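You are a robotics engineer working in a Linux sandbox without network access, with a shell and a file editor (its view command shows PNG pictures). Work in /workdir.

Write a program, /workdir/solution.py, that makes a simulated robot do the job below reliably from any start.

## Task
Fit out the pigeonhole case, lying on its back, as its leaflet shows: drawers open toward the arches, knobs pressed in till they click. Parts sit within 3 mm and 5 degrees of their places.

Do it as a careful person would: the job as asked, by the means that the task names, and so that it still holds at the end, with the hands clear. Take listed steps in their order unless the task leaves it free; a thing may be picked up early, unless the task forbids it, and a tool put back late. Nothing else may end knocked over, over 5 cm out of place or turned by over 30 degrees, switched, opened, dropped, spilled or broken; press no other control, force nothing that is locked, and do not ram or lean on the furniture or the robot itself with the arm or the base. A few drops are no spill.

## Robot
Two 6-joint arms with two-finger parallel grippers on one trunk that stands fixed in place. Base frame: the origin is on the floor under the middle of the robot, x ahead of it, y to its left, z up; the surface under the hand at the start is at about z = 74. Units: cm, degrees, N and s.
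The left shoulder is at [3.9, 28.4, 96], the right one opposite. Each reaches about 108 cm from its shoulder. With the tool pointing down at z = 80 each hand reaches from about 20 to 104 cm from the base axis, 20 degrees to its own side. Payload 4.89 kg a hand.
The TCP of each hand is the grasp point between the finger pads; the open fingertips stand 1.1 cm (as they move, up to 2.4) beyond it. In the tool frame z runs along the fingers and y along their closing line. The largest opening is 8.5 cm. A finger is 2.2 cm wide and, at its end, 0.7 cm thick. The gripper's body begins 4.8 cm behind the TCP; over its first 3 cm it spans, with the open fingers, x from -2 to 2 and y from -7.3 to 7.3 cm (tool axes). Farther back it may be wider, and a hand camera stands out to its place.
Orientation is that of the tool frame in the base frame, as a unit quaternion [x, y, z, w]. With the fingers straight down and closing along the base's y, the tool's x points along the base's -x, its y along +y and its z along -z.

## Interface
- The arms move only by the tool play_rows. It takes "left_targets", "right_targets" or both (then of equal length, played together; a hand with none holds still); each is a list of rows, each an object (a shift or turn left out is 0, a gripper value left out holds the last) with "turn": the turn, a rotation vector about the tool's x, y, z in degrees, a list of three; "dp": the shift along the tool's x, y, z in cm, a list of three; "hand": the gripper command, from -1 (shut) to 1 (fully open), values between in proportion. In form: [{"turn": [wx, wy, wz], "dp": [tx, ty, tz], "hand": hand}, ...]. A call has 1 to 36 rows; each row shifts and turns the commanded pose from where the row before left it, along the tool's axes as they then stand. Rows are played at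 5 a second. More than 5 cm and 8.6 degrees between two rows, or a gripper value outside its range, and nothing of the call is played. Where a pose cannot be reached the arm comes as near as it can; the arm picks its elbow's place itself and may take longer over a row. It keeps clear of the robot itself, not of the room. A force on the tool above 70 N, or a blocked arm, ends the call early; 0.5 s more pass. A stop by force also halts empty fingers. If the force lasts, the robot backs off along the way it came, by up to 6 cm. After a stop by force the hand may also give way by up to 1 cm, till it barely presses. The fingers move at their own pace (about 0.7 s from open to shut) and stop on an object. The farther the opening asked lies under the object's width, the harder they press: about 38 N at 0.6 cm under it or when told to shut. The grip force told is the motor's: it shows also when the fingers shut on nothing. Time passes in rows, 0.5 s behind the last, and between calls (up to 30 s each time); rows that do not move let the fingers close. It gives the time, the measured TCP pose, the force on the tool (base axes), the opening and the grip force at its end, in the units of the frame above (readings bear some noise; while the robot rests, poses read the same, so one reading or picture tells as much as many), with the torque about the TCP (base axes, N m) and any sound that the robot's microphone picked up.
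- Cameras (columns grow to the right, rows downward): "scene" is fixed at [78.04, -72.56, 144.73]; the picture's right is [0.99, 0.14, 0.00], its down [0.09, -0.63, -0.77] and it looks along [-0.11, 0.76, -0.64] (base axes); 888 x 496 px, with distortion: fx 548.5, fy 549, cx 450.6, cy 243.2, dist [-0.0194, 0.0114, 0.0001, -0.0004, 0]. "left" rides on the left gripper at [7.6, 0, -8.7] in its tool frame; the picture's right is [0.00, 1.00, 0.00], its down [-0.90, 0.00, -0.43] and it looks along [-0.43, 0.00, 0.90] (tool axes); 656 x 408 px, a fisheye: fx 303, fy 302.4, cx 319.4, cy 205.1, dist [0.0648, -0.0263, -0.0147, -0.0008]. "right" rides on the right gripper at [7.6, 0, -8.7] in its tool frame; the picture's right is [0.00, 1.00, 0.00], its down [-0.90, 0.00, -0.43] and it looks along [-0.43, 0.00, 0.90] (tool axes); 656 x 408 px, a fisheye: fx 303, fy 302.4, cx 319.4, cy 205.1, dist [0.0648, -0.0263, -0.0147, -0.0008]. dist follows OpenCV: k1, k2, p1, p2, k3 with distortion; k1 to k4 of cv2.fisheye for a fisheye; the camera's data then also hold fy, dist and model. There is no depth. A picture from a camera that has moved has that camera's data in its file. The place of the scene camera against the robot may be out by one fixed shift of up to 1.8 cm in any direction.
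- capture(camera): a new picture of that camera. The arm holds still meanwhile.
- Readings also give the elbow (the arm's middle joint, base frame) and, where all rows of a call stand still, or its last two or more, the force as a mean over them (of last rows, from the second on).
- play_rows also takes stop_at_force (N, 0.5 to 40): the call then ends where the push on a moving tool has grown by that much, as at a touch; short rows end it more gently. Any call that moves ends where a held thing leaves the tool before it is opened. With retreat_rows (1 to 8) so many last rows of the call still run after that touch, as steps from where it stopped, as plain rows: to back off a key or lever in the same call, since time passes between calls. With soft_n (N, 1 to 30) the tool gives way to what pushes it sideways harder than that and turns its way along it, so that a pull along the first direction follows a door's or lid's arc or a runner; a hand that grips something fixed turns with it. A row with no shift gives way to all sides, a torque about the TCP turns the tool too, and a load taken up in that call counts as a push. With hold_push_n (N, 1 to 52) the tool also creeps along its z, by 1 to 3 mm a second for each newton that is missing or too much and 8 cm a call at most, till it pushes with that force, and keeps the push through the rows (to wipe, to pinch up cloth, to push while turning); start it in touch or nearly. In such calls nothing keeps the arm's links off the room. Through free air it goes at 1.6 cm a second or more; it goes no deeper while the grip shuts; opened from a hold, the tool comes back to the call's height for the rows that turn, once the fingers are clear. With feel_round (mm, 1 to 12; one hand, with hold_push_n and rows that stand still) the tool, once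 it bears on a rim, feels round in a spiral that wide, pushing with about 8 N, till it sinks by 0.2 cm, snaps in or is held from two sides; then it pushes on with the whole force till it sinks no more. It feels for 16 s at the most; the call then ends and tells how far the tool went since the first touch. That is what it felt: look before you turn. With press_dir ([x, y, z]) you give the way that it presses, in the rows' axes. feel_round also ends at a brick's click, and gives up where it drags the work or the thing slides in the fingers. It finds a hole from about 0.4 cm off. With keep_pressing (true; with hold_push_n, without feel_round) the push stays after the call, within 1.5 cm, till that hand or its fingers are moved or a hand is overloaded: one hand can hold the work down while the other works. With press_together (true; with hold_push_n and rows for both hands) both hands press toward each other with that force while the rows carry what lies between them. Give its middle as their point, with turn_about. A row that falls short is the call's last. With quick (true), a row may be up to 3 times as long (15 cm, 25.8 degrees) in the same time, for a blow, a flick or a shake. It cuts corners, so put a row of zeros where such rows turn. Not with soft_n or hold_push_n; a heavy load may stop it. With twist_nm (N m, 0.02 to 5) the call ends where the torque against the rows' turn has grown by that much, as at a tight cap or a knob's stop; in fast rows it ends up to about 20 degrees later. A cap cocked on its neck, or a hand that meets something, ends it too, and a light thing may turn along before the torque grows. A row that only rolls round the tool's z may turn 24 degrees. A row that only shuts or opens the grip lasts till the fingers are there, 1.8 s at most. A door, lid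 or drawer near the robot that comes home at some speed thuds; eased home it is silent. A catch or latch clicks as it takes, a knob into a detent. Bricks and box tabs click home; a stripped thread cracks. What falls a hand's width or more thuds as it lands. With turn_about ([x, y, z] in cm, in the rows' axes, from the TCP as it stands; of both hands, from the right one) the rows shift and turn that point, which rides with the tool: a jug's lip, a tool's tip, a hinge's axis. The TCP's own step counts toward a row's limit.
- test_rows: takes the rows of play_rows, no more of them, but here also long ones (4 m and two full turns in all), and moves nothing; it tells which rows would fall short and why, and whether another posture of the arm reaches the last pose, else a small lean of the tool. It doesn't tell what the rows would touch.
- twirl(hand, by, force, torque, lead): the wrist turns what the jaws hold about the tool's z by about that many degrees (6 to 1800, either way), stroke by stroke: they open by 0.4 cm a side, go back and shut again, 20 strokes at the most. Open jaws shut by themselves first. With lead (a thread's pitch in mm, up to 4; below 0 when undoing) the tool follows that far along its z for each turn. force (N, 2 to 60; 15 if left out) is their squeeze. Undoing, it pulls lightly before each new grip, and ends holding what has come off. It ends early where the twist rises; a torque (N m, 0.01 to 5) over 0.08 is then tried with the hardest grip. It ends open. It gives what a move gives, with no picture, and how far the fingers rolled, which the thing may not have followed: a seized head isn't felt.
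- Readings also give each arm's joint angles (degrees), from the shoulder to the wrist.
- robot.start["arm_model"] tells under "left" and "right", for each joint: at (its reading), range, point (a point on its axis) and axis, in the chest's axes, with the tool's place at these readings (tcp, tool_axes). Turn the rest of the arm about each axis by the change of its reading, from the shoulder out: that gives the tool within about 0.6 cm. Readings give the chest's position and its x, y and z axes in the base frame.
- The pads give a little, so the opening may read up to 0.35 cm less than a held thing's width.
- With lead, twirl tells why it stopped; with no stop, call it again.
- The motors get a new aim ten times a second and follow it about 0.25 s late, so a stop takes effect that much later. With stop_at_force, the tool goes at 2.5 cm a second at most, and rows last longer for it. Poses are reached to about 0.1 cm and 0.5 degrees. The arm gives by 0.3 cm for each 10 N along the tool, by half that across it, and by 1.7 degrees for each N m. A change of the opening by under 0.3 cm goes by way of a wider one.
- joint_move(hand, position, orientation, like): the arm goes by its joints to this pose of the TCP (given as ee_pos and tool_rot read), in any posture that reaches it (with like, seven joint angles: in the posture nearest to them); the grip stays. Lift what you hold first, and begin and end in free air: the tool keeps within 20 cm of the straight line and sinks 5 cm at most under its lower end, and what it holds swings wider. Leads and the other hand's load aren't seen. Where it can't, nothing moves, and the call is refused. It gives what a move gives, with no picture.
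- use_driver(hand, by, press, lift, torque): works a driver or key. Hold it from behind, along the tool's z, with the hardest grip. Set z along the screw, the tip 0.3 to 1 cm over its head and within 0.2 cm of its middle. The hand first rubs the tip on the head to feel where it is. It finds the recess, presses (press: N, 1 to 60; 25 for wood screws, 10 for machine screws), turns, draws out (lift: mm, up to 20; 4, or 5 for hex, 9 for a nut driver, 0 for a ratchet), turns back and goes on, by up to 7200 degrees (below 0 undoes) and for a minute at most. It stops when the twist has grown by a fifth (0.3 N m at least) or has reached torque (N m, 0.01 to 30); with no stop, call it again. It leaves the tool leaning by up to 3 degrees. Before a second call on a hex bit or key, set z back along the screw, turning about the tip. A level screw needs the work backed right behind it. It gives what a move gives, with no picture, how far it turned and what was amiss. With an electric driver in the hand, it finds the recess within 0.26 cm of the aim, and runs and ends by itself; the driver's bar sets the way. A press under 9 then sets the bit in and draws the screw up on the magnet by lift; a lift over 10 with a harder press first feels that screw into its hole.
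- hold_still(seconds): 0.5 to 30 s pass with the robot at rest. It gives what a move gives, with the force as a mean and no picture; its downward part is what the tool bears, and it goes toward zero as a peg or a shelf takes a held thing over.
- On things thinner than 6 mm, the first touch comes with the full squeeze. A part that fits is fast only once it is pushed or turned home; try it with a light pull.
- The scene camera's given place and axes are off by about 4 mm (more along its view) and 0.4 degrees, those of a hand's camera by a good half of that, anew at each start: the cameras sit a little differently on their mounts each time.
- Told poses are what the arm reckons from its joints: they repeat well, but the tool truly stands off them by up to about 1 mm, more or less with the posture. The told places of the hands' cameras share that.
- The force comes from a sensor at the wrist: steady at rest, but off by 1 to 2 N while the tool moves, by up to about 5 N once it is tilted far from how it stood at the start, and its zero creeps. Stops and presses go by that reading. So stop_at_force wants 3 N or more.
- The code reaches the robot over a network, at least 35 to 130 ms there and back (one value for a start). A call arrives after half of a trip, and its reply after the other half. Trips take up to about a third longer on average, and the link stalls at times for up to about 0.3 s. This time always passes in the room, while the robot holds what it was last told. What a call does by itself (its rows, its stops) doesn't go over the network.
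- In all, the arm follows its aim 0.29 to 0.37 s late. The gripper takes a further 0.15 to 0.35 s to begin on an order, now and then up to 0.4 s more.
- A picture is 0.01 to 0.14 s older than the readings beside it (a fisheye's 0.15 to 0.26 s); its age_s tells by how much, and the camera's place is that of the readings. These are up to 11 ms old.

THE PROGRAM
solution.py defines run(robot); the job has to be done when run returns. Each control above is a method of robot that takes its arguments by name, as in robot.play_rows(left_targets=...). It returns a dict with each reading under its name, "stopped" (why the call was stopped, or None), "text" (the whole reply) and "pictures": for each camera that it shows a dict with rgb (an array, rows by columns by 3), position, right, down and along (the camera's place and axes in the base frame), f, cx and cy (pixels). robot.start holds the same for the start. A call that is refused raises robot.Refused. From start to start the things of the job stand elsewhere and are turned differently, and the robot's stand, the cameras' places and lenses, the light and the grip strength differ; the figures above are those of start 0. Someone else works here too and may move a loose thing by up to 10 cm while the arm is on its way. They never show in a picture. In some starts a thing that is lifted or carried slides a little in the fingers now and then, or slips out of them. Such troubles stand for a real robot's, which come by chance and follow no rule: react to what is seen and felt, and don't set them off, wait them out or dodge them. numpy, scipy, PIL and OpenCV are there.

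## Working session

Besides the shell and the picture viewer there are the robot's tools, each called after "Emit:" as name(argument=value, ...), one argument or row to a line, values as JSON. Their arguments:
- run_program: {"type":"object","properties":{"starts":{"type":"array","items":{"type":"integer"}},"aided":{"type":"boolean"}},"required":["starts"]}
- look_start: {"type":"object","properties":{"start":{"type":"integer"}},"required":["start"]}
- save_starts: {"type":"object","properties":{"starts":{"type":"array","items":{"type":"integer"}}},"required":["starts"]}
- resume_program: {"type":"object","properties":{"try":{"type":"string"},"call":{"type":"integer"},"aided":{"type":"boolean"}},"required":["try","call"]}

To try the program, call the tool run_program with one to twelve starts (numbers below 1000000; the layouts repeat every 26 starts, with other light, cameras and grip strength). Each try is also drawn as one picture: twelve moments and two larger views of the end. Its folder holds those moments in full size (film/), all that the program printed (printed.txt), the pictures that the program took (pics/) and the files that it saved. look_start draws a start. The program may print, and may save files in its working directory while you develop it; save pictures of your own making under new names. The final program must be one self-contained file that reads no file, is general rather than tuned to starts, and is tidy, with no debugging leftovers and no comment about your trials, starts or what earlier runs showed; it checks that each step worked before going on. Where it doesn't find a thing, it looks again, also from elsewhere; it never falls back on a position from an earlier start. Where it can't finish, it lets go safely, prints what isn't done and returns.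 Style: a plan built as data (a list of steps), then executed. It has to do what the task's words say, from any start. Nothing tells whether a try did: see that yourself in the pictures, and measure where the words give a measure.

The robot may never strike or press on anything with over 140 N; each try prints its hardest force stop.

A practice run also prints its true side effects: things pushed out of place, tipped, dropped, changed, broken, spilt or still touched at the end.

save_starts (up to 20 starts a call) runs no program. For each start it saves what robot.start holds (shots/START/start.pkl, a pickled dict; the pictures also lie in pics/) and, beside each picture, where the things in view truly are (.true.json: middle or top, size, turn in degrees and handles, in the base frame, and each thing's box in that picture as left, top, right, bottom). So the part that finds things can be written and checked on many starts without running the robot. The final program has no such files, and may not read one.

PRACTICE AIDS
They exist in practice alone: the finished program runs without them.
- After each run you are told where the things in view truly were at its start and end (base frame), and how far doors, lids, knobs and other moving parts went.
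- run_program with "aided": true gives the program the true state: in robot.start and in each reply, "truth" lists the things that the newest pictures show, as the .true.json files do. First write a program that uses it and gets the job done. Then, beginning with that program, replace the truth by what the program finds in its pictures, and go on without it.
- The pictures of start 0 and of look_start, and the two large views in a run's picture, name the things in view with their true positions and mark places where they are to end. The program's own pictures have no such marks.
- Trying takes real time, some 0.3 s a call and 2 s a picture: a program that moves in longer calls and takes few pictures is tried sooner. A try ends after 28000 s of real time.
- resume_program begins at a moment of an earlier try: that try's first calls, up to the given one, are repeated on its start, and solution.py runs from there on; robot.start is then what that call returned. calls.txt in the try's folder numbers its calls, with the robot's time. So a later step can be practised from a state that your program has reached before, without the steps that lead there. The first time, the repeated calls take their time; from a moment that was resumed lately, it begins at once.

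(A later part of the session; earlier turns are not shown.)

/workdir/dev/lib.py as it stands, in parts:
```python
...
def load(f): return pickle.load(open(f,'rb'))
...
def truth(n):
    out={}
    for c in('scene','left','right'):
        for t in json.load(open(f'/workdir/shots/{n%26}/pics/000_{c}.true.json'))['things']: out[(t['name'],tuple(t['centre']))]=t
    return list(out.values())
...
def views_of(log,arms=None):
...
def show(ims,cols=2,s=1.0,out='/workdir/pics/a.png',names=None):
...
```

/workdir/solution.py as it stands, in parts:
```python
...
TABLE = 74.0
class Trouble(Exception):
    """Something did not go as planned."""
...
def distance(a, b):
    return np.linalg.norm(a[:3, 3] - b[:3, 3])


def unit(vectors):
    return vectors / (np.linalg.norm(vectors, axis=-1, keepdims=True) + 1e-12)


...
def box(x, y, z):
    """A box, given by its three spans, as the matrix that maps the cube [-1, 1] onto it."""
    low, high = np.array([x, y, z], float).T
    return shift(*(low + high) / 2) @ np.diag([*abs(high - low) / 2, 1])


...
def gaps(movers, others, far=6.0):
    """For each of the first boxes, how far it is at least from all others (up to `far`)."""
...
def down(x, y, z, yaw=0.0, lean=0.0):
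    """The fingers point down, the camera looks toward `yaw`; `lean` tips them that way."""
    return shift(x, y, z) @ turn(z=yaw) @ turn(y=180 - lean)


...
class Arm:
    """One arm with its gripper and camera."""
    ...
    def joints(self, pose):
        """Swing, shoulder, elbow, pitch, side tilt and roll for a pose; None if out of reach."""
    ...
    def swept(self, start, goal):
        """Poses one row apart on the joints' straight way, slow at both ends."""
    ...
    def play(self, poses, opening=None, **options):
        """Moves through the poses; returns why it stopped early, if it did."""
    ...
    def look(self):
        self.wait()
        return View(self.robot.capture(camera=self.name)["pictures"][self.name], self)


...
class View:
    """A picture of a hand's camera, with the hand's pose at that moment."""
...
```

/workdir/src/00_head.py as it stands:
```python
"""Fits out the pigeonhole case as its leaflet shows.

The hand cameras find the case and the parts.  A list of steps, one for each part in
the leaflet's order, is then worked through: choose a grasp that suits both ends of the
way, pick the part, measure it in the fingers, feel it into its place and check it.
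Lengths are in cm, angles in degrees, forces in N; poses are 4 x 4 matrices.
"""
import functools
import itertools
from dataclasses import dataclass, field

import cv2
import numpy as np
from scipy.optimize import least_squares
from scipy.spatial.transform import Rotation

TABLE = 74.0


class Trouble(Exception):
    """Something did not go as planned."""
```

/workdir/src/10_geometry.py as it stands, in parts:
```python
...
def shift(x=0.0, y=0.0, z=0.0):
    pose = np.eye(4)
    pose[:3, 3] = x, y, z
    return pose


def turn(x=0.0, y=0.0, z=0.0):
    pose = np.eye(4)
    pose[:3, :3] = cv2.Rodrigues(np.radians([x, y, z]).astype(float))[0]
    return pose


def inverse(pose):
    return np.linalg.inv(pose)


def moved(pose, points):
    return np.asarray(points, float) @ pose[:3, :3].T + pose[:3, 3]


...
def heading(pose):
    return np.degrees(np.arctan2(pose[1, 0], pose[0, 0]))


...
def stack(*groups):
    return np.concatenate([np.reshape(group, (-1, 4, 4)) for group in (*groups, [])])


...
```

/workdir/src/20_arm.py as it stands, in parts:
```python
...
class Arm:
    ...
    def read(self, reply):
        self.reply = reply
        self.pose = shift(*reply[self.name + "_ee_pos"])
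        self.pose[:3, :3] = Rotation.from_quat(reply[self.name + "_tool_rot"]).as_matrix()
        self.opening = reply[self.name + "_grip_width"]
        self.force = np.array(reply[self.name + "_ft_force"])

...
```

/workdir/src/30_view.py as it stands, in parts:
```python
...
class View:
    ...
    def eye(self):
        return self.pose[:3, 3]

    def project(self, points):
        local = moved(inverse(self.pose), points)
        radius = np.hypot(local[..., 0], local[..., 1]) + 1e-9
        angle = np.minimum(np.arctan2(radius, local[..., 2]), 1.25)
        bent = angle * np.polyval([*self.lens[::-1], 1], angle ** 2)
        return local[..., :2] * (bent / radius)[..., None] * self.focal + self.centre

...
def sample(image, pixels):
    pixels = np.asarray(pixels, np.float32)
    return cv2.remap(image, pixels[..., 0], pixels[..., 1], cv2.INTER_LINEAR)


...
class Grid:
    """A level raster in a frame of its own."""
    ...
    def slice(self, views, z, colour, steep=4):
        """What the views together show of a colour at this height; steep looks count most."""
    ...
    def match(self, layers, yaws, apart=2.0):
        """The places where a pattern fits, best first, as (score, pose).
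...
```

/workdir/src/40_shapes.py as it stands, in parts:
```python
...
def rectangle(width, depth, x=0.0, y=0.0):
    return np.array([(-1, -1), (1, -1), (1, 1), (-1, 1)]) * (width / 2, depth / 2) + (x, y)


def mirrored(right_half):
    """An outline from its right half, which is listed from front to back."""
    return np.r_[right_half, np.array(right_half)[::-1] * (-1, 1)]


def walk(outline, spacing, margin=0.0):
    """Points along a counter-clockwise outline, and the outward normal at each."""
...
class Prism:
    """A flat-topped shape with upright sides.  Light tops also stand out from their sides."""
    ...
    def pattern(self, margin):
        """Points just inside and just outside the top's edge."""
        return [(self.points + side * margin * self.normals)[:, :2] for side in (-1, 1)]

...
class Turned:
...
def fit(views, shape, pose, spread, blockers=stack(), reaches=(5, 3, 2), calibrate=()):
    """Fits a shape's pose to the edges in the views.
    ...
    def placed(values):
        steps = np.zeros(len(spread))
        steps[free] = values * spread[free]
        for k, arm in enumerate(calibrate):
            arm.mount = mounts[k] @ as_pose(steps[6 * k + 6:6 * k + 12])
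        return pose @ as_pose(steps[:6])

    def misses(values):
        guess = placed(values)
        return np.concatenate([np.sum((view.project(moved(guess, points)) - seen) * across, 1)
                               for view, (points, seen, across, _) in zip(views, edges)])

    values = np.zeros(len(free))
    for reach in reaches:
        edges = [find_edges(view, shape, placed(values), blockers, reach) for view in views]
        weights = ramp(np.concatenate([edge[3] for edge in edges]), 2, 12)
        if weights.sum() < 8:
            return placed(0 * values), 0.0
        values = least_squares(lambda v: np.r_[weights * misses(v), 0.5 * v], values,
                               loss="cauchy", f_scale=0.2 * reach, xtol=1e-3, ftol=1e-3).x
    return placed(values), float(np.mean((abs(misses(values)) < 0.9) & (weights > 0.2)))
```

```bash
cd /workdir && python3 - <<'EOF'
s=open('src/40_shapes.py').read()
i=s.index('        values = least_squares(');j=s.index('    return placed(values), float')
s=s[:i]+'''        miss = misses(values)
        slopes = np.stack([misses(values + 0.01 * one) - miss for one in ones], 1) / 0.01
        change = 0 * values
        for _ in range(12):
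            pull = slopes.T * weights / (1 + ((miss + slopes @ change) / (0.2 * reach)) ** 2)
            change = -np.linalg.solve(pull @ slopes + ones, pull @ miss + values)
        values = values + change
'''+s[j:]
s=s.replace("    values = np.zeros(len(free))\n","    values, ones = np.zeros(len(free)), np.eye(len(free))\n")
open('src/40_shapes.py','w').write(s)
s=open('src/00_head.py').read().replace("from scipy.optimize import least_squares\n","");open('src/00_head.py','w').write(s)
EOF
python3 dev/t6.py
cat > dev/t7.py <<'EOF'
exec(open('/workdir/dev/lib.py').read())
ims=[]
for n,tb in((0,turn(z=-45)@shift(-3,29,74)),(7,turn(z=-90)@shift(-3,24,74))):
    D=load(f'runs/010_start{n}/survey.pkl');V,arms=views_of(D['log'])
    V=[v for v in V if moved(inverse(tb),v.eye)[1]<42]
    t=time.time()
    g=Grid(tb,(-5,110),(25,75),.75);L=[]
    for z in(0,5,10,15):
        m=g.slice(V,74+z,paper,2);y=z*np.tan(np.radians(30));xs=np.linspace(-19.5,19.5,27)
        L+=[(m,np.c_[xs,0*xs+y+(z==0)],1),(m,np.array([(x,y+(z==0)) for x in(-23,-22,22,23)]),-.3)]
        if z==0: L+=[(m,np.c_[xs,0*xs-1.2],-1)];ims.append(m[::-1]*.5+.5)
    sc,p=g.match(L,np.arange(-40,41,2))[0];print(sc,p[:3,3],heading(p),time.time()-t)
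    for w,h in((41,30),(40.5,29.5),(41.5,30.5),(42,29.7),(42,31),(40,30)):
        S=Prism([rectangle(w,h,0,h/2)],0,1.0)
        q,s=fit(V,S,p@turn(x=60),[1,1,1,3,1,2],reaches=(10,6,4,3,2,2));print(w,h,q[:3,3],heading(q),np.degrees(np.arccos(q[2,2])),s)
    for v in V[3:6]:
        im=v.rgb.copy()
        for u in v.project(moved(q,S.points)): cv2.circle(im,(int(u[0]),int(u[1])),1,(255,0,0),-1)
        ims.append(im)
show([cv2.resize(i,(656,408)) for i in ims],4,.7)
EOF
python3 dev/t7.py
```

```text
0.34830353 [64.88 12.61 83.3 ] -44.5 0.2138211727142334
0 [64.9  12.79 83.3 ] -44.92356872375882 1.0 [ 0.14  0.4   0.32 -0.18 -0.19  0.01] 0.2557699680328369
180 [64.9 12.8 83.3] 135.12516710416284 0.6227106227106227 [ 0.13  0.42  0.32 -0.13 -0.17 -0.03] 0.2972378730773926
left [64.89 12.82 83.3 ] -45.02460891088251 0.9562186279977691 [ 0.11  0.34  0.29 -0.24 -0.18  0.18] [ 7.16  0.14 -8.5 ] 0.7013347148895264
[1.0, 1.0, 0.89, 0.84, 0.9, 1.0, 1.0, 1.0, 1.0, 0.98, 1.0, 0.99]
[[ 0.    0.02 -0.04 -0.    0.03  0.01  0.01 -0.06  0.   -0.02  0.01 -0.01]
 [-0.   -0.    0.    0.01 -0.05  0.    0.01 -0.    0.01  0.02 -0.02 -0.  ]
 [-0.04  0.02 -0.04  0.01  0.04  0.05  0.02  0.02  0.   -0.15  0.05 -0.04]]
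right [64.9  12.88 83.3 ] -44.937980563051404 0.9574053452115813 [-0.12  0.06 -0.21 -0.05  0.13  0.05] [ 7.69 -0.21 -8.92] 1.1990654468536377
[1.0, 1.0, 0.88, 0.86, 0.93, 1.0, 1.0, 1.0, 1.0, 1.0, 1.0, 0.99]
[[-0.   -0.02  0.03 -0.05 -0.02 -0.03  0.03  0.02  0.04  0.03  0.01 -0.01]
 [ 0.   -0.    0.03  0.03 -0.05 -0.01  0.    0.01  0.01 -0.02 -0.01  0.02]
 [-0.   -0.01  0.06  0.02  0.03  0.   -0.02 -0.02 -0.03 -0.12  0.05  0.05]]
0.2707435 [ 50.07 -36.83  83.3 ] -89.5 0.19591641426086426
0 [ 50.01 -36.77  83.3 ] -90.06846843556234 0.9971223021582734 [ 0.26  0.37 -0.   -0.36  0.02 -0.24] 0.23851418495178223
180 [ 50.01 -36.77  83.3 ] 89.87884348776747 0.6085753803596127 [ 0.28  0.41 -0.02 -0.32 -0.02 -0.21] 0.28122806549072266
3.6435177 [77.6  24.22 74.  ] -41.0 1.1466846466064453
41 30 [78.36 24.14 74.97] -40.73891032289233 60.55936338247547 0.4861111111111111
40.5 29.5 [78.14 24.31 74.99] -40.55544199450171 59.84675530695673 0.4722483537158984
41.5 30.5 [78.48 24.08 74.81] -40.28983828239521 58.84319551106143 0.5104761904761905
42 29.7 [78.23 24.29 74.84] -40.34223516477526 59.33586421298641 0.49861239592969475
42 31 [78.23 24.29 74.81] -40.35678760696809 59.38552892318495 0.49860205032618826
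40 30 [78.01 24.46 74.94] -40.66156245408091 60.24488486993536 0.42207792207792205
4.016649 [ 69.25 -33.25  74.  ] -100.0 0.8402924537658691
41 30 [ 69.63 -32.66  74.13] -99.4518880013245 63.45142389114674 0.41051136363636365
40.5 29.5 [ 69.16 -32.75  74.73] -98.95488067884202 58.10600749055912 0.39098837209302323
41.5 30.5 [ 69.53 -32.7   74.33] -100.27266927324027 61.331070843762056 0.38719068413391555
42 29.7 [ 69.32 -32.83  74.56] -101.33511197979121 60.69138482558128 0.44022503516174405
42 31 [ 69.63 -32.98  74.13] -99.75099999285429 61.639873261446276 0.3932107496463932
40 30 [ 69.02 -33.08  74.87] -98.56813030071028 61.14157779884469 0.332378223495702
```

View /workdir/pics/a.png

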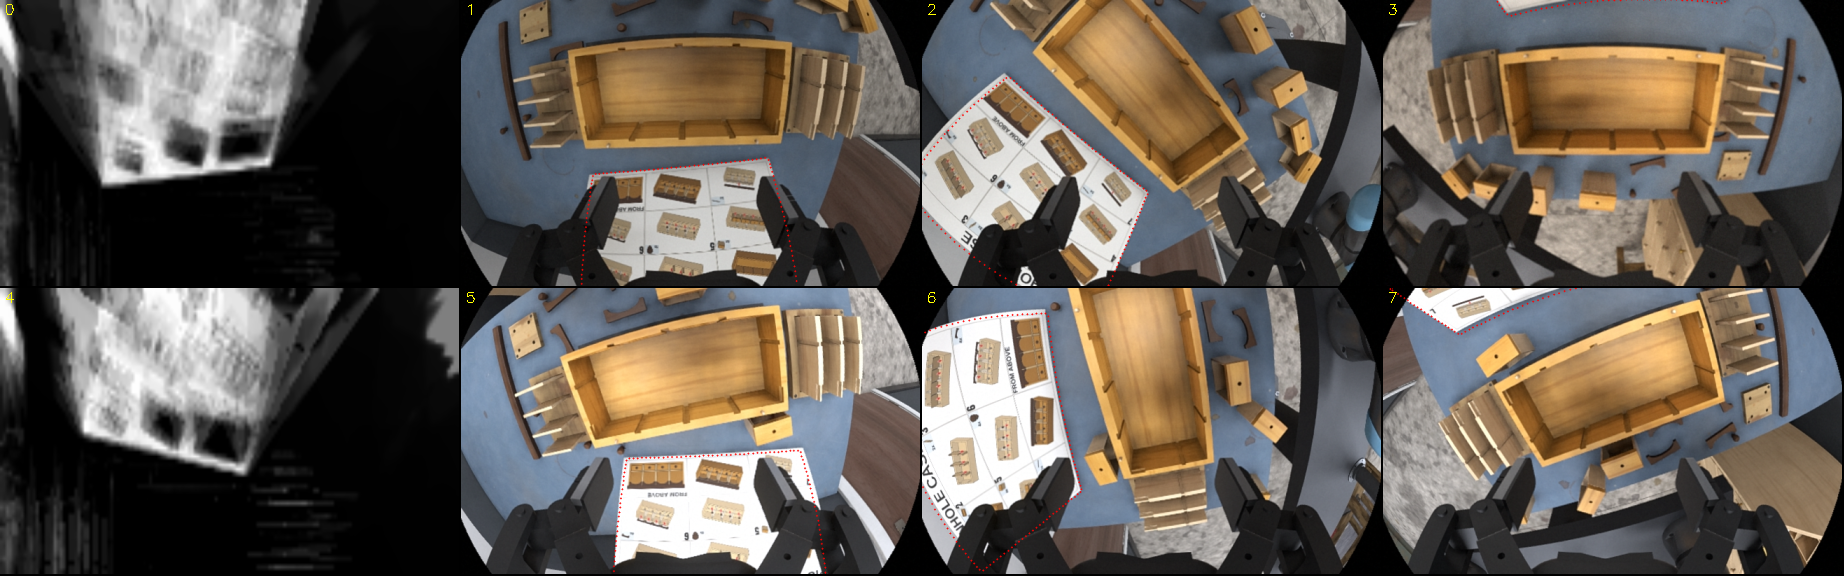

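```bash
cd /workdir && cat > dev/t7.py <<'EOF'
exec(open('/workdir/dev/lib.py').read())
ims=[]
for n,p in((0,shift(78.2,24.3,74.8)@turn(z=-40.4)),(7,shift(69.3,-32.8,74.6)@turn(z=-100))):
    D=load(f'runs/010_start{n}/survey.pkl');V,arms=views_of(D['log'])
    q=p@turn(x=60)
    V=[v for v in V if moved(inverse(q),v.eye)[2]>8]
    sc=[]
    xy=np.mgrid[-26:26:.15,40:-4:-.15].T;P=moved(q,np.dstack([xy,0*xy[...,0]]))
    for v in V:
        sc.append(sample(v.usable,v.project(P))[:120].mean()+.3*sample(v.usable,v.project(P)).mean())
    for k in np.argsort(sc)[::-1][:4]:
        v=V[k];im=sample(v.rgb,v.project(P)).copy()
        for x in range(-25,26,5):
            for y in range(0,40,5): cv2.circle(im,(int((x+26)/.15),int((40-y)/.15)),2,(255,0,0),-1)
        ims.append(im);print(moved(inverse(q),v.eye))
show(ims,4,1.3)
EOF
python3 dev/t7.py
```

```text
[-5.23 34.22 19.36]
[-1.49 30.17 16.29]
[ 6.76 29.51 27.64]
[25.28 12.12 47.81]
[11.09 36.56 11.3 ]
[ 5.09 38.12 13.01]
[-13.6   32.8   17.78]
[25.52 40.69  8.65]
```

View /workdir/pics/a.png

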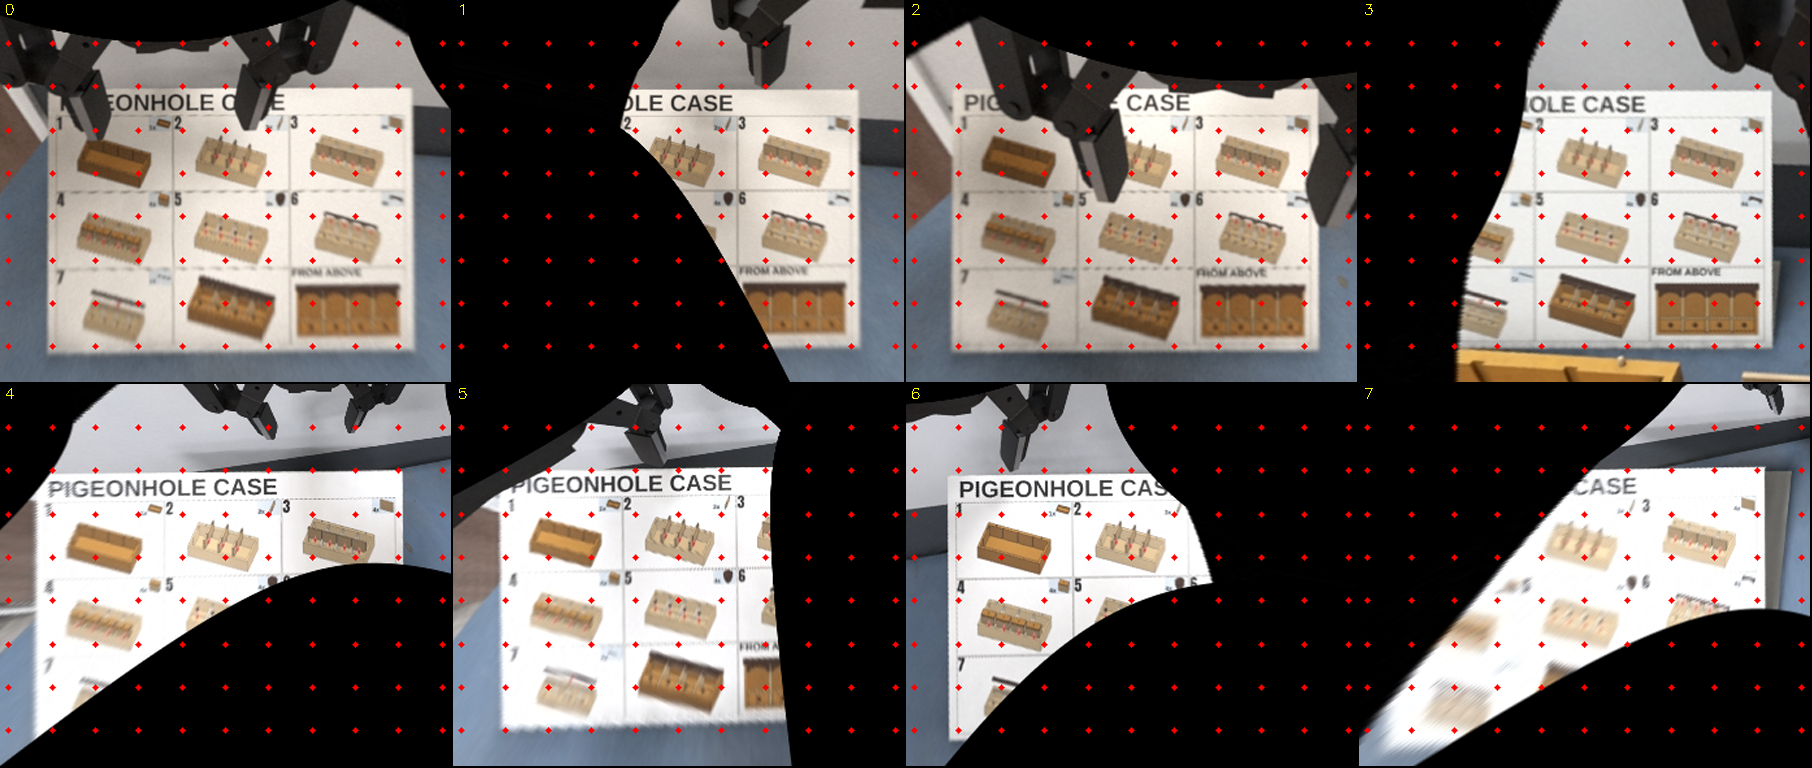

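```bash
cd /workdir && cat > src/50_parts.py <<'EOF'
# --------------------------------------------------------------- the case and its parts
# In the case's frame, y points from the drawers to the arches.

RIM = TABLE + 9.3
TABLE_DEPTH = 70.0
GROOVES = (-8.2, 0.0, 8.2)
BAYS = (-12.3, -4.1, 4.1, 12.3)


@dataclass(eq=False)
class Kind:
    name: str
    shape: object
    boxes: np.ndarray
    top: float


@dataclass(eq=False)
class Thing:
    kind: Kind
    pose: np.ndarray
    fitted: bool = False

    @property
    def boxes(self):
        return self.pose @ self.kind.boxes


def block(width, depth, height, x=0.0, y=0.0, top=0.0):
    return box((x - width / 2, x + width / 2), (y - depth / 2, y + depth / 2), (top - height, top))


CASE_OPENING = mirrored([
    (0.55, -7.6), (0.55, -7.2), (7.65, -7.2), (7.65, -7.6), (8.75, -7.6), (8.75, -7.2),
    (15.9, -7.2), (15.9, -3.2), (16.2, -3.2), (16.2, -2.5), (15.9, -2.5), (15.9, 4.15),
    (16.2, 4.15), (16.2, 6.8), (8.75, 6.8), (8.75, 7.2), (7.65, 7.2), (7.65, 6.8),
    (0.55, 6.8), (0.55, 7.2)])
CASE = Kind("case", Prism([rectangle(34, 16.8), CASE_OPENING[::-1]], 0, 0.4),
            stack(block(34, 1.2, 9, y=-7.8), block(34, 1.6, 9, y=7.6),
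                  block(1.1, 16.8, 9, x=-16.45), block(1.1, 16.8, 9, x=16.45),
                  block(34, 16.8, 0.5, top=-8.5),
                  *[block(0.5, 0.5, 0.8, x, 7.6, 0.8) for x in (-12.3, 12.3)]), RIM)
LEAFLET = Kind("leaflet", None, stack(turn(x=60) @ box((-22, 22), (0, 31), (-1, 0.5)),
                                      box((-22, 22), (14, 24), (0, 24))), TABLE)


EOF
cat > src/60_bench.py <<'EOF'
# ------------------------------------------------------- the table and what stands on it

def best_run(values, weights):
    """The span of values whose weights add up to the most: that sum and the span's ends."""
    low = np.floor(values.min())
    total = np.r_[0, np.cumsum(np.bincount((values - low).astype(int), weights))]
    end = np.argmax(total - np.minimum.accumulate(total))
    begin = np.argmin(total[:end + 1])
    return total[end] - total[begin], low + begin, low + end


class Bench:
    """Knows where things stand, and takes the hands among them."""

    def __init__(self, robot):
        self.arms = [Arm(robot, "left"), Arm(robot, "right")]
        self.views = [View(robot.start["pictures"][arm.name], arm) for arm in self.arms]
        self.room = stack(box((-20, 14), (-55, 55), (0, 95)))
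        self.unknown = stack(box((22, 150), (-150, 150), (0, TABLE + 27.5)))
        self.things, self.calibrated = [], []
        self.case = self.table = self.length = self.active = None

    # ---- moving

    def obstacles(self, *without):
        return stack(self.room, self.unknown,
                     *[thing.boxes for thing in self.things if thing not in without])

    def clearance(self, arm, poses, load=None):
        """The least room that the arm and its load have at these poses."""
        other, = [one for one in self.arms if one is not arm]
        parked = other.rest if self.active else other.pose
        movers = stack(*[arm.boxes(pose, arm.opening) for pose in poses],
                       *[pose @ load.boxes for pose in poses if load])
        return gaps(movers, stack(self.obstacles(), other.boxes(parked, other.opening))).min()

    def route(self, arm, goal, load=None):
        """Poses on a clear way to the goal, no higher than they need be."""
        def raised(pose, height):
            pose = shift(z=max(0, height - pose[2, 3])) @ pose
            inward = shift(*np.sign(np.hypot(*(pose[:2, 3] - arm.base[:2])) - 50)
                           * unit(arm.base[:2] - pose[:2, 3]))
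            for _ in range(25):
                if arm.reaches(pose):
                    break
                pose = inward @ pose
            return pose

        ways = []
        for height in TABLE + np.array([0, 18, 24, 30, 36, 42]):
            stops = [arm.pose, raised(arm.pose, height), raised(goal, height), goal]
            if any(arm.joints(stop) is None for stop in stops):
                continue
            way = [pose for a, b in zip(stops, stops[1:]) if not np.allclose(a, b)
                   for pose in arm.swept(a, b)] or [goal]
            room = self.clearance(arm, way[1:] or way, load)
            if room > min(2.5, self.clearance(arm, [goal], load) - 0.3):
                return way
            ways.append((room, way))
        room, way = max(ways, key=lambda entry: entry[0], default=(0, None))
        if room < 0.4:
            raise Trouble(f"no clear way for the {arm.name} hand")
        return way

    def travel(self, arm, goal, load=None):
        """Takes one hand to the goal; the other one waits by its shoulder."""
        if self.active not in (None, arm):
            self.travel(self.active, self.active.rest)
        self.active = self.active and arm
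        arm.play(self.route(arm, goal, load))
        if distance(arm.pose, goal) > 1.5:
            raise Trouble(f"the {arm.name} hand did not get where it was sent")

    def nearest(self, point):
        return sorted(self.arms, key=lambda arm: np.hypot(*(point[:2] - arm.base[:2])))

    def look_at(self, arm, point, height, yaws, leans=(0, 15, 30)):
        """Takes a picture of a point from above, if the hand can get there."""
        for lean, yaw in itertools.product(leans, yaws):
            pose = down(0, 0, height, yaw, lean)
            camera = pose @ arm.mount
            sight = camera[:3, :3] @ (0, -0.24, 1)
            spot = camera[:3, 3] + sight * (point[2] - camera[2, 3]) / sight[2]
            pose = shift(*(point - spot)[:2]) @ pose
            if arm.reaches(pose) and self.clearance(arm, [pose]) > 1.5:
                self.travel(arm, pose)
                self.views.append(arm.look())
                return self.views[-1:]
        return []

    # ---- getting to know the place

    def explore(self):
        for arm in self.arms:
            arm.play(arm.swept(arm.pose, down(*arm.pose[:2, 3] * 0.95, TABLE + 39)))
        for arm in self.arms:
            self.travel(arm, arm.rest)
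        self.active = self.arms[0]
        self.find_case()
        self.find_table()
        self.survey(0)
        self.find_leaflet()
        for arm in self.arms:
            if any(view.arm is arm for view in self.views[2:]):
                self.calibrate(arm)

    def find_case(self):
        grid = Grid(np.eye(4), (20, 105), (-90, 60), 1.0)
        inside = np.mgrid[-16:17, -8:9].reshape(2, -1).T
        around = walk(rectangle(42, 25), 0.5)[0]
        for y in (25, -30, 0, -60, None):
            image = grid.slice(self.views, RIM - 4, orange, 1)
            score, rough = grid.match([(image, inside, 1), (image, around, -0.5)], range(0, 180, 5))[0]
            if score > 0.5 and self.fit_case(shift(z=RIM) @ rough):
                return
            if y is not None:
                spot = np.array([60, y, TABLE])
                self.look_at(self.nearest(spot)[0], spot, TABLE + 40, (0, 30, -30))
        raise Trouble("the case was not found")

    def fit_case(self, rough):
        """Looks at the case from above and fits its rim, either way round."""
        centre = rough[:3, 3]
        arm = self.nearest(centre)[0]
        ahead = np.degrees(np.arctan2(*(centre - arm.base)[1::-1]))
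        views = [view for x, yaw in ((-6, -110), (6, -20), (-6, 70), (6, 150)) for view in
                 self.look_at(arm, moved(rough, (x, 0, 0)), TABLE + 31.5, [ahead + yaw])]
        grid = Grid(rough, (-30, 30), (-21, 21), 0.25)
        image = grid.slice(views, RIM, lit_wood)
        inside, outside = CASE.shape.pattern(0.4)
        _, pose = grid.match([(image, inside, 1), (image, outside, -1)], np.arange(-30, 31, 1.5))[0]
        mount, tried = arm.mount, []
        for flip in (0, 180):
            tried.append((*fit(views, CASE.shape, pose @ turn(z=flip), (1, 1, 0, 0, 0, 2),
                               reaches=(6, 4, 3, 2), calibrate=[arm]), arm.mount))
            arm.mount = mount
        pose, support, mount = max(tried, key=lambda entry: entry[1])
        if support > 0.8:
            arm.mount, self.case = mount, Thing(CASE, pose)
            self.things.append(self.case)
        return support > 0.8

    def find_table(self):
        """Finds the table's frame: x runs along its front edge, from its left corner."""
        grid = Grid(shift(*self.case.pose[:2, 3]), (-70, 70), (-70, 70), 1.5)
        blue = grid.slice(self.views, TABLE, table_top, 2).ravel()
        points, fits = grid.points(TABLE).reshape(-1, 3), []
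        for yaw in range(360):
            x, y, _ = moved(turn(z=-yaw), points).T
            if y.mean() > 0:
                _, front, back = best_run(y, blue)
                strip = (y > front) & (y < back)
                score, left, right = best_run(x[strip], blue[strip]) if strip.any() else (0, 0, 0)
                fits.append((score * (right - left > back - front), yaw, left, right, front))
        _, yaw, left, right, front = max(fits)
        self.table, self.length = turn(z=yaw) @ shift(left, front, TABLE), right - left
        self.room = stack(self.room, self.table @ box((-10, 150), (-10, TABLE_DEPTH), (-9, 0)),
                          self.table @ box((-10, 150), (TABLE_DEPTH - 2, 90), (0, 99)))

    def survey(self, turn_no):
        """Photographs the table round the case, from other spots in each turn."""
        middle = moved(inverse(self.table), self.case.pose[:3, 3])[0]
        main = self.nearest(self.case.pose[:3, 3])[0]
        xs = [x for x in middle + np.arange(-45, 55, 18) - 9 * (turn_no % 2)
              if 0 < x < self.length]
        spots = [(x, 9 + 6 * turn_no % 12, 40) for x in xs] + [(x, 35 - 6 * turn_no % 12, -40)
                                                              for x in xs[::-1]]
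        for arm in self.nearest(self.case.pose[:3, 3])[::-1]:
            for k, (x, y, yaw) in enumerate(spots):
                spot = moved(self.table, (x, y, 3))
                near = np.hypot(*(spot - main.base)[:2]) < 80
                if arm is (main if near else self.nearest(spot)[0]):
                    back = heading(self.table) + 90
                    ahead = np.degrees(np.arctan2(*(spot - arm.base)[1::-1]))
                    self.look_at(arm, spot, TABLE + 30.5,
                                 (back + yaw * (-1) ** (k + turn_no), back, ahead))

    def find_leaflet(self):
        grid = Grid(self.table, (-10, self.length), (25, TABLE_DEPTH + 10), 0.6)
        xs, layers = np.linspace(-19.5, 19.5, 27), []
        for height in (0.5, 5, 10, 15):
            image = grid.slice(self.views, TABLE + height, paper, 2)
            y = max(1, height * np.tan(np.radians(30)))
            layers += [(image, np.c_[xs, 0 * xs + y], 1),
                       (image, np.array([(x, y) for x in (-23, -22, 22, 23)]), -0.3)]
        layers.append((layers[0][0], np.c_[xs, 0 * xs - 1], -1))
        score, pose = grid.match(layers, np.arange(-39, 40, 1.5))[0]
        if score < 1.5:
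            raise Trouble("the leaflet was not found")
        self.things.append(Thing(LEAFLET, pose))
        self.unknown = stack(self.table @ box((0, self.length), (0, TABLE_DEPTH), (0, 11)))

    def calibrate(self, arm):
        """Finds how the camera sits on the hand, from pictures of the case's rim."""
        ahead = np.degrees(np.arctan2(*(self.case.pose[:3, 3] - arm.base)[1::-1]))
        views = []
        for x, height, yaw, lean in ((-9, 18, -125, 0), (9, 18, -60, 0), (0, 27, -15, 12),
                                     (-9, 17, 20, 12), (9, 24, 70, 0), (0, 18, 130, 0)):
            views += self.look_at(arm, moved(self.case.pose, (x, 0, 0)), TABLE + height,
                                  ahead + yaw * np.array([1, 0.7, 0.4, 0]), (lean, lean + 15))
        pose, support = fit(views, CASE.shape, self.case.pose, (0.5, 0.5, 0, 0, 0, 1),
                            reaches=(9, 6, 4, 3, 2), calibrate=[arm])
        if support < 0.6:
            raise Trouble(f"the {arm.name} camera could not be calibrated")
        self.case.pose = pose
        self.calibrated.append(arm)


EOF
cat > dev/hook.py <<'EOF'

# ---- dev hook
import pickle as _pickle, time as _time, traceback as _tb
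_LOG=[]
_vi=View.__init__
def _init(self,picture,arm):
    _vi(self,picture,arm)
    import sys
    f=sys._getframe(1);names=[]
    while f and len(names)<5: names.append(f.f_code.co_name);f=f.f_back
    _LOG.append(dict(tag='/'.join(names[1:4]),arm=arm.name,hand=arm.pose,opening=arm.opening,mount=arm.mount,time=arm.reply['time'],rgb=cv2.imencode('.png',self.rgb)[1]))
    self.no=len(_LOG)-1
View.__init__=_init
_fit=fit
def fit(views,shape,pose,spread,*a,**k):
    q,s=_fit(views,shape,pose,spread,*a,**k)
    if k.get('calibrate'): print('calib',k['calibrate'][0].name,len(views),q[:2,3].round(2),round(heading(q),2),'support',round(s,2),k['calibrate'][0].mount[:3,3].round(2))
    return q,s
def run(robot):
    b=Bench(robot)
    try:
        b.explore()
    except Exception: print(_tb.format_exc())
    print('table',b.table[:2,3].round(1),heading(b.table).round(),b.length,[(t.kind.name,t.pose[:2,3].round(1),heading(t.pose).round(1)) for t in b.things],len(_LOG))
    _pickle.dump(dict(log=_LOG,table=b.table,length=b.length,things=[(t.kind.name,t.pose) for t in b.things],mounts={a.name:a.mount for a in b.arms}),open('survey.pkl','wb'))
EOF
cat src/*.py dev/hook.py > solution.py
```

```text
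(no output)
```

Emit:
run_program(
  starts=[0,6],
  aided=true,
)

```text
start 0: the program ran to its end; ended at 156 s after 83 calls; force stops 0; side effects: none; picture: runs/011_start0/film.png
truly, at the start (base frame, cm): pigeonhole case middle [64.9, 12.9, 79.2], turned -45.0 degrees; grooved divider middle [41.9, 37.0, 78.6], turned -45.0 degrees; grooved divider middle [45.3, 33.6, 78.6], turned -45.0 degrees; grooved divider middle [48.7, 30.2, 78.6], turned -45.0 degrees; shelf slat middle [79.7, -9.4, 78.6], turned -45.0 degrees; stamp drawer middle [28.6, 25.4, 78.2], turned -107.0 degrees; arched valance middle [46.8, 13.8, 74.4], turned 128.0 degrees; shelf slat middle [82.8, -6.3, 78.6], turned -45.0 degrees; stamp drawer middle [40.2, 9.5, 78.2], turned 38.0 degrees; arched valance middle [62.2, -15.7, 74.4], turned -10.0 degrees; shelf slat middle [85.9, -3.2, 78.6], turned -45.0 degrees; stamp drawer middle [33.9, 18.2, 78.2], turned -55.0 degrees; arched valance middle [59.2, -4.2, 74.4], turned -30.0 degrees; shelf slat middle [89.0, -0.1, 78.6], turned -45.0 degrees; stamp drawer middle [49.1, 1.0, 78.2], turned 127.0 degrees; arched valance middle [74.5, -9.1, 74.4], turned 137.0 degrees
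truly, at the end (base frame, cm): pigeonhole case middle [64.9, 12.9, 79.2], turned -45.0 degrees; grooved divider middle [41.9, 37.0, 78.6], turned -45.0 degrees; grooved divider middle [45.3, 33.6, 78.6], turned -45.0 degrees; grooved divider middle [48.7, 30.2, 78.6], turned -45.0 degrees; shelf slat middle [79.7, -9.4, 78.6], turned -45.0 degrees; stamp drawer middle [28.6, 25.4, 78.2], turned -107.0 degrees; arched valance middle [46.8, 13.8, 74.4], turned 128.0 degrees; shelf slat middle [82.8, -6.3, 78.6], turned -45.0 degrees; stamp drawer middle [40.2, 9.5, 78.2], turned 38.0 degrees; arched valance middle [62.2, -15.7, 74.4], turned -10.0 degrees; shelf slat middle [85.9, -3.2, 78.6], turned -45.0 degrees; stamp drawer middle [33.9, 18.2, 78.2], turned -55.0 degrees; arched valance middle [59.2, -4.2, 74.4], turned -30.0 degrees; shelf slat middle [89.0, -0.1, 78.6], turned -45.0 degrees; stamp drawer middle [49.1, 1.0, 78.2], turned 127.0 degrees; arched valance middle [74.5, -9.1, 74.4], turned 137.0 degrees
calib left 4 [64.89 12.82] 135.02 support 0.64 [ 7.17  0.15 -8.49]
calib left 4 [64.89 12.82] -44.99 support 1.0 [ 7.2   0.15 -8.48]
calib left 6 [64.89 12.81] -45.03 support 0.98 [ 7.19  0.1  -8.48]
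calib right 6 [64.89 12.88] -44.89 support 0.98 [ 7.7  -0.19 -8.91]
table [18.4 22.6] -45.0 122.0 [('case', array([64.9, 12.9]), np.float64(-44.9)), ('leaflet', array([79.1, 23.6]), np.float64(-40.5))] 27

start 6: the program ran to its end; ended at 115 s after 65 calls; force stops 0; side effects: none; picture: runs/011_start6/film.png
truly, at the start (base frame, cm): pigeonhole case middle [60.0, -51.8, 79.2], turned -90.0 degrees; grooved divider middle [60.8, -18.5, 78.6], turned -90.0 degrees; grooved divider middle [60.8, -23.3, 78.6], turned -90.0 degrees; grooved divider middle [60.8, -28.1, 78.6], turned -90.0 degrees; shelf slat middle [54.7, -78.0, 78.6], turned -90.0 degrees; stamp drawer middle [42.7, -32.9, 78.2], turned 44.0 degrees; arched valance middle [43.1, -63.0, 74.4], turned -27.0 degrees; shelf slat middle [59.1, -78.0, 78.6], turned -90.0 degrees; stamp drawer middle [41.1, -19.9, 78.2], turned -147.0 degrees; arched valance middle [43.5, -74.9, 74.4], turned 17.0 degrees; shelf slat middle [63.5, -78.0, 78.6], turned -90.0 degrees; stamp drawer middle [76.6, -33.5, 78.2], turned 99.0 degrees; arched valance middle [42.2, -53.1, 74.4], turned 4.0 degrees; shelf slat middle [67.9, -78.0, 78.6], turned -90.0 degrees; stamp drawer middle [44.1, -42.9, 78.2], turned 165.0 degrees; arched valance middle [53.2, -91.4, 74.4], turned 139.0 degrees
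truly, at the end (base frame, cm): pigeonhole case middle [60.0, -51.8, 79.2], turned -90.0 degrees; grooved divider middle [60.8, -18.5, 78.6], turned -90.0 degrees; grooved divider middle [60.8, -23.3, 78.6], turned -90.0 degrees; grooved divider middle [60.8, -28.1, 78.6], turned -90.0 degrees; shelf slat middle [54.7, -78.0, 78.6], turned -90.0 degrees; stamp drawer middle [42.7, -32.9, 78.2], turned 44.0 degrees; arched valance middle [43.1, -63.0, 74.4], turned -27.0 degrees; shelf slat middle [59.1, -78.0, 78.6], turned -90.0 degrees; stamp drawer middle [41.1, -19.9, 78.2], turned -147.0 degrees; arched valance middle [43.5, -74.9, 74.4], turned 17.0 degrees; shelf slat middle [63.5, -78.0, 78.6], turned -90.0 degrees; stamp drawer middle [76.6, -33.5, 78.2], turned 99.0 degrees; arched valance middle [42.2, -53.1, 74.4], turned 4.0 degrees; shelf slat middle [67.9, -78.0, 78.6], turned -90.0 degrees; stamp drawer middle [44.1, -42.9, 78.2], turned 165.0 degrees; walnut cornice middle [76.4, -80.1, 74.7], turned 85.0 degrees
calib right 4 [ 59.97 -51.73] 90.07 support 0.65 [ 7.39 -0.22 -8.22]
calib right 4 [ 59.97 -51.73] -89.94 support 0.99 [ 7.43 -0.24 -8.19]
calib right 6 [ 59.96 -51.74] -89.89 support 0.99 [ 7.35 -0.12 -8.23]
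table [ 34. -11.] -90.0 111.0 [('case', array([ 60. , -51.7]), np.float64(-89.9)), ('leaflet', array([ 81.2, -58.6]), np.float64(-88.5))] 22
```

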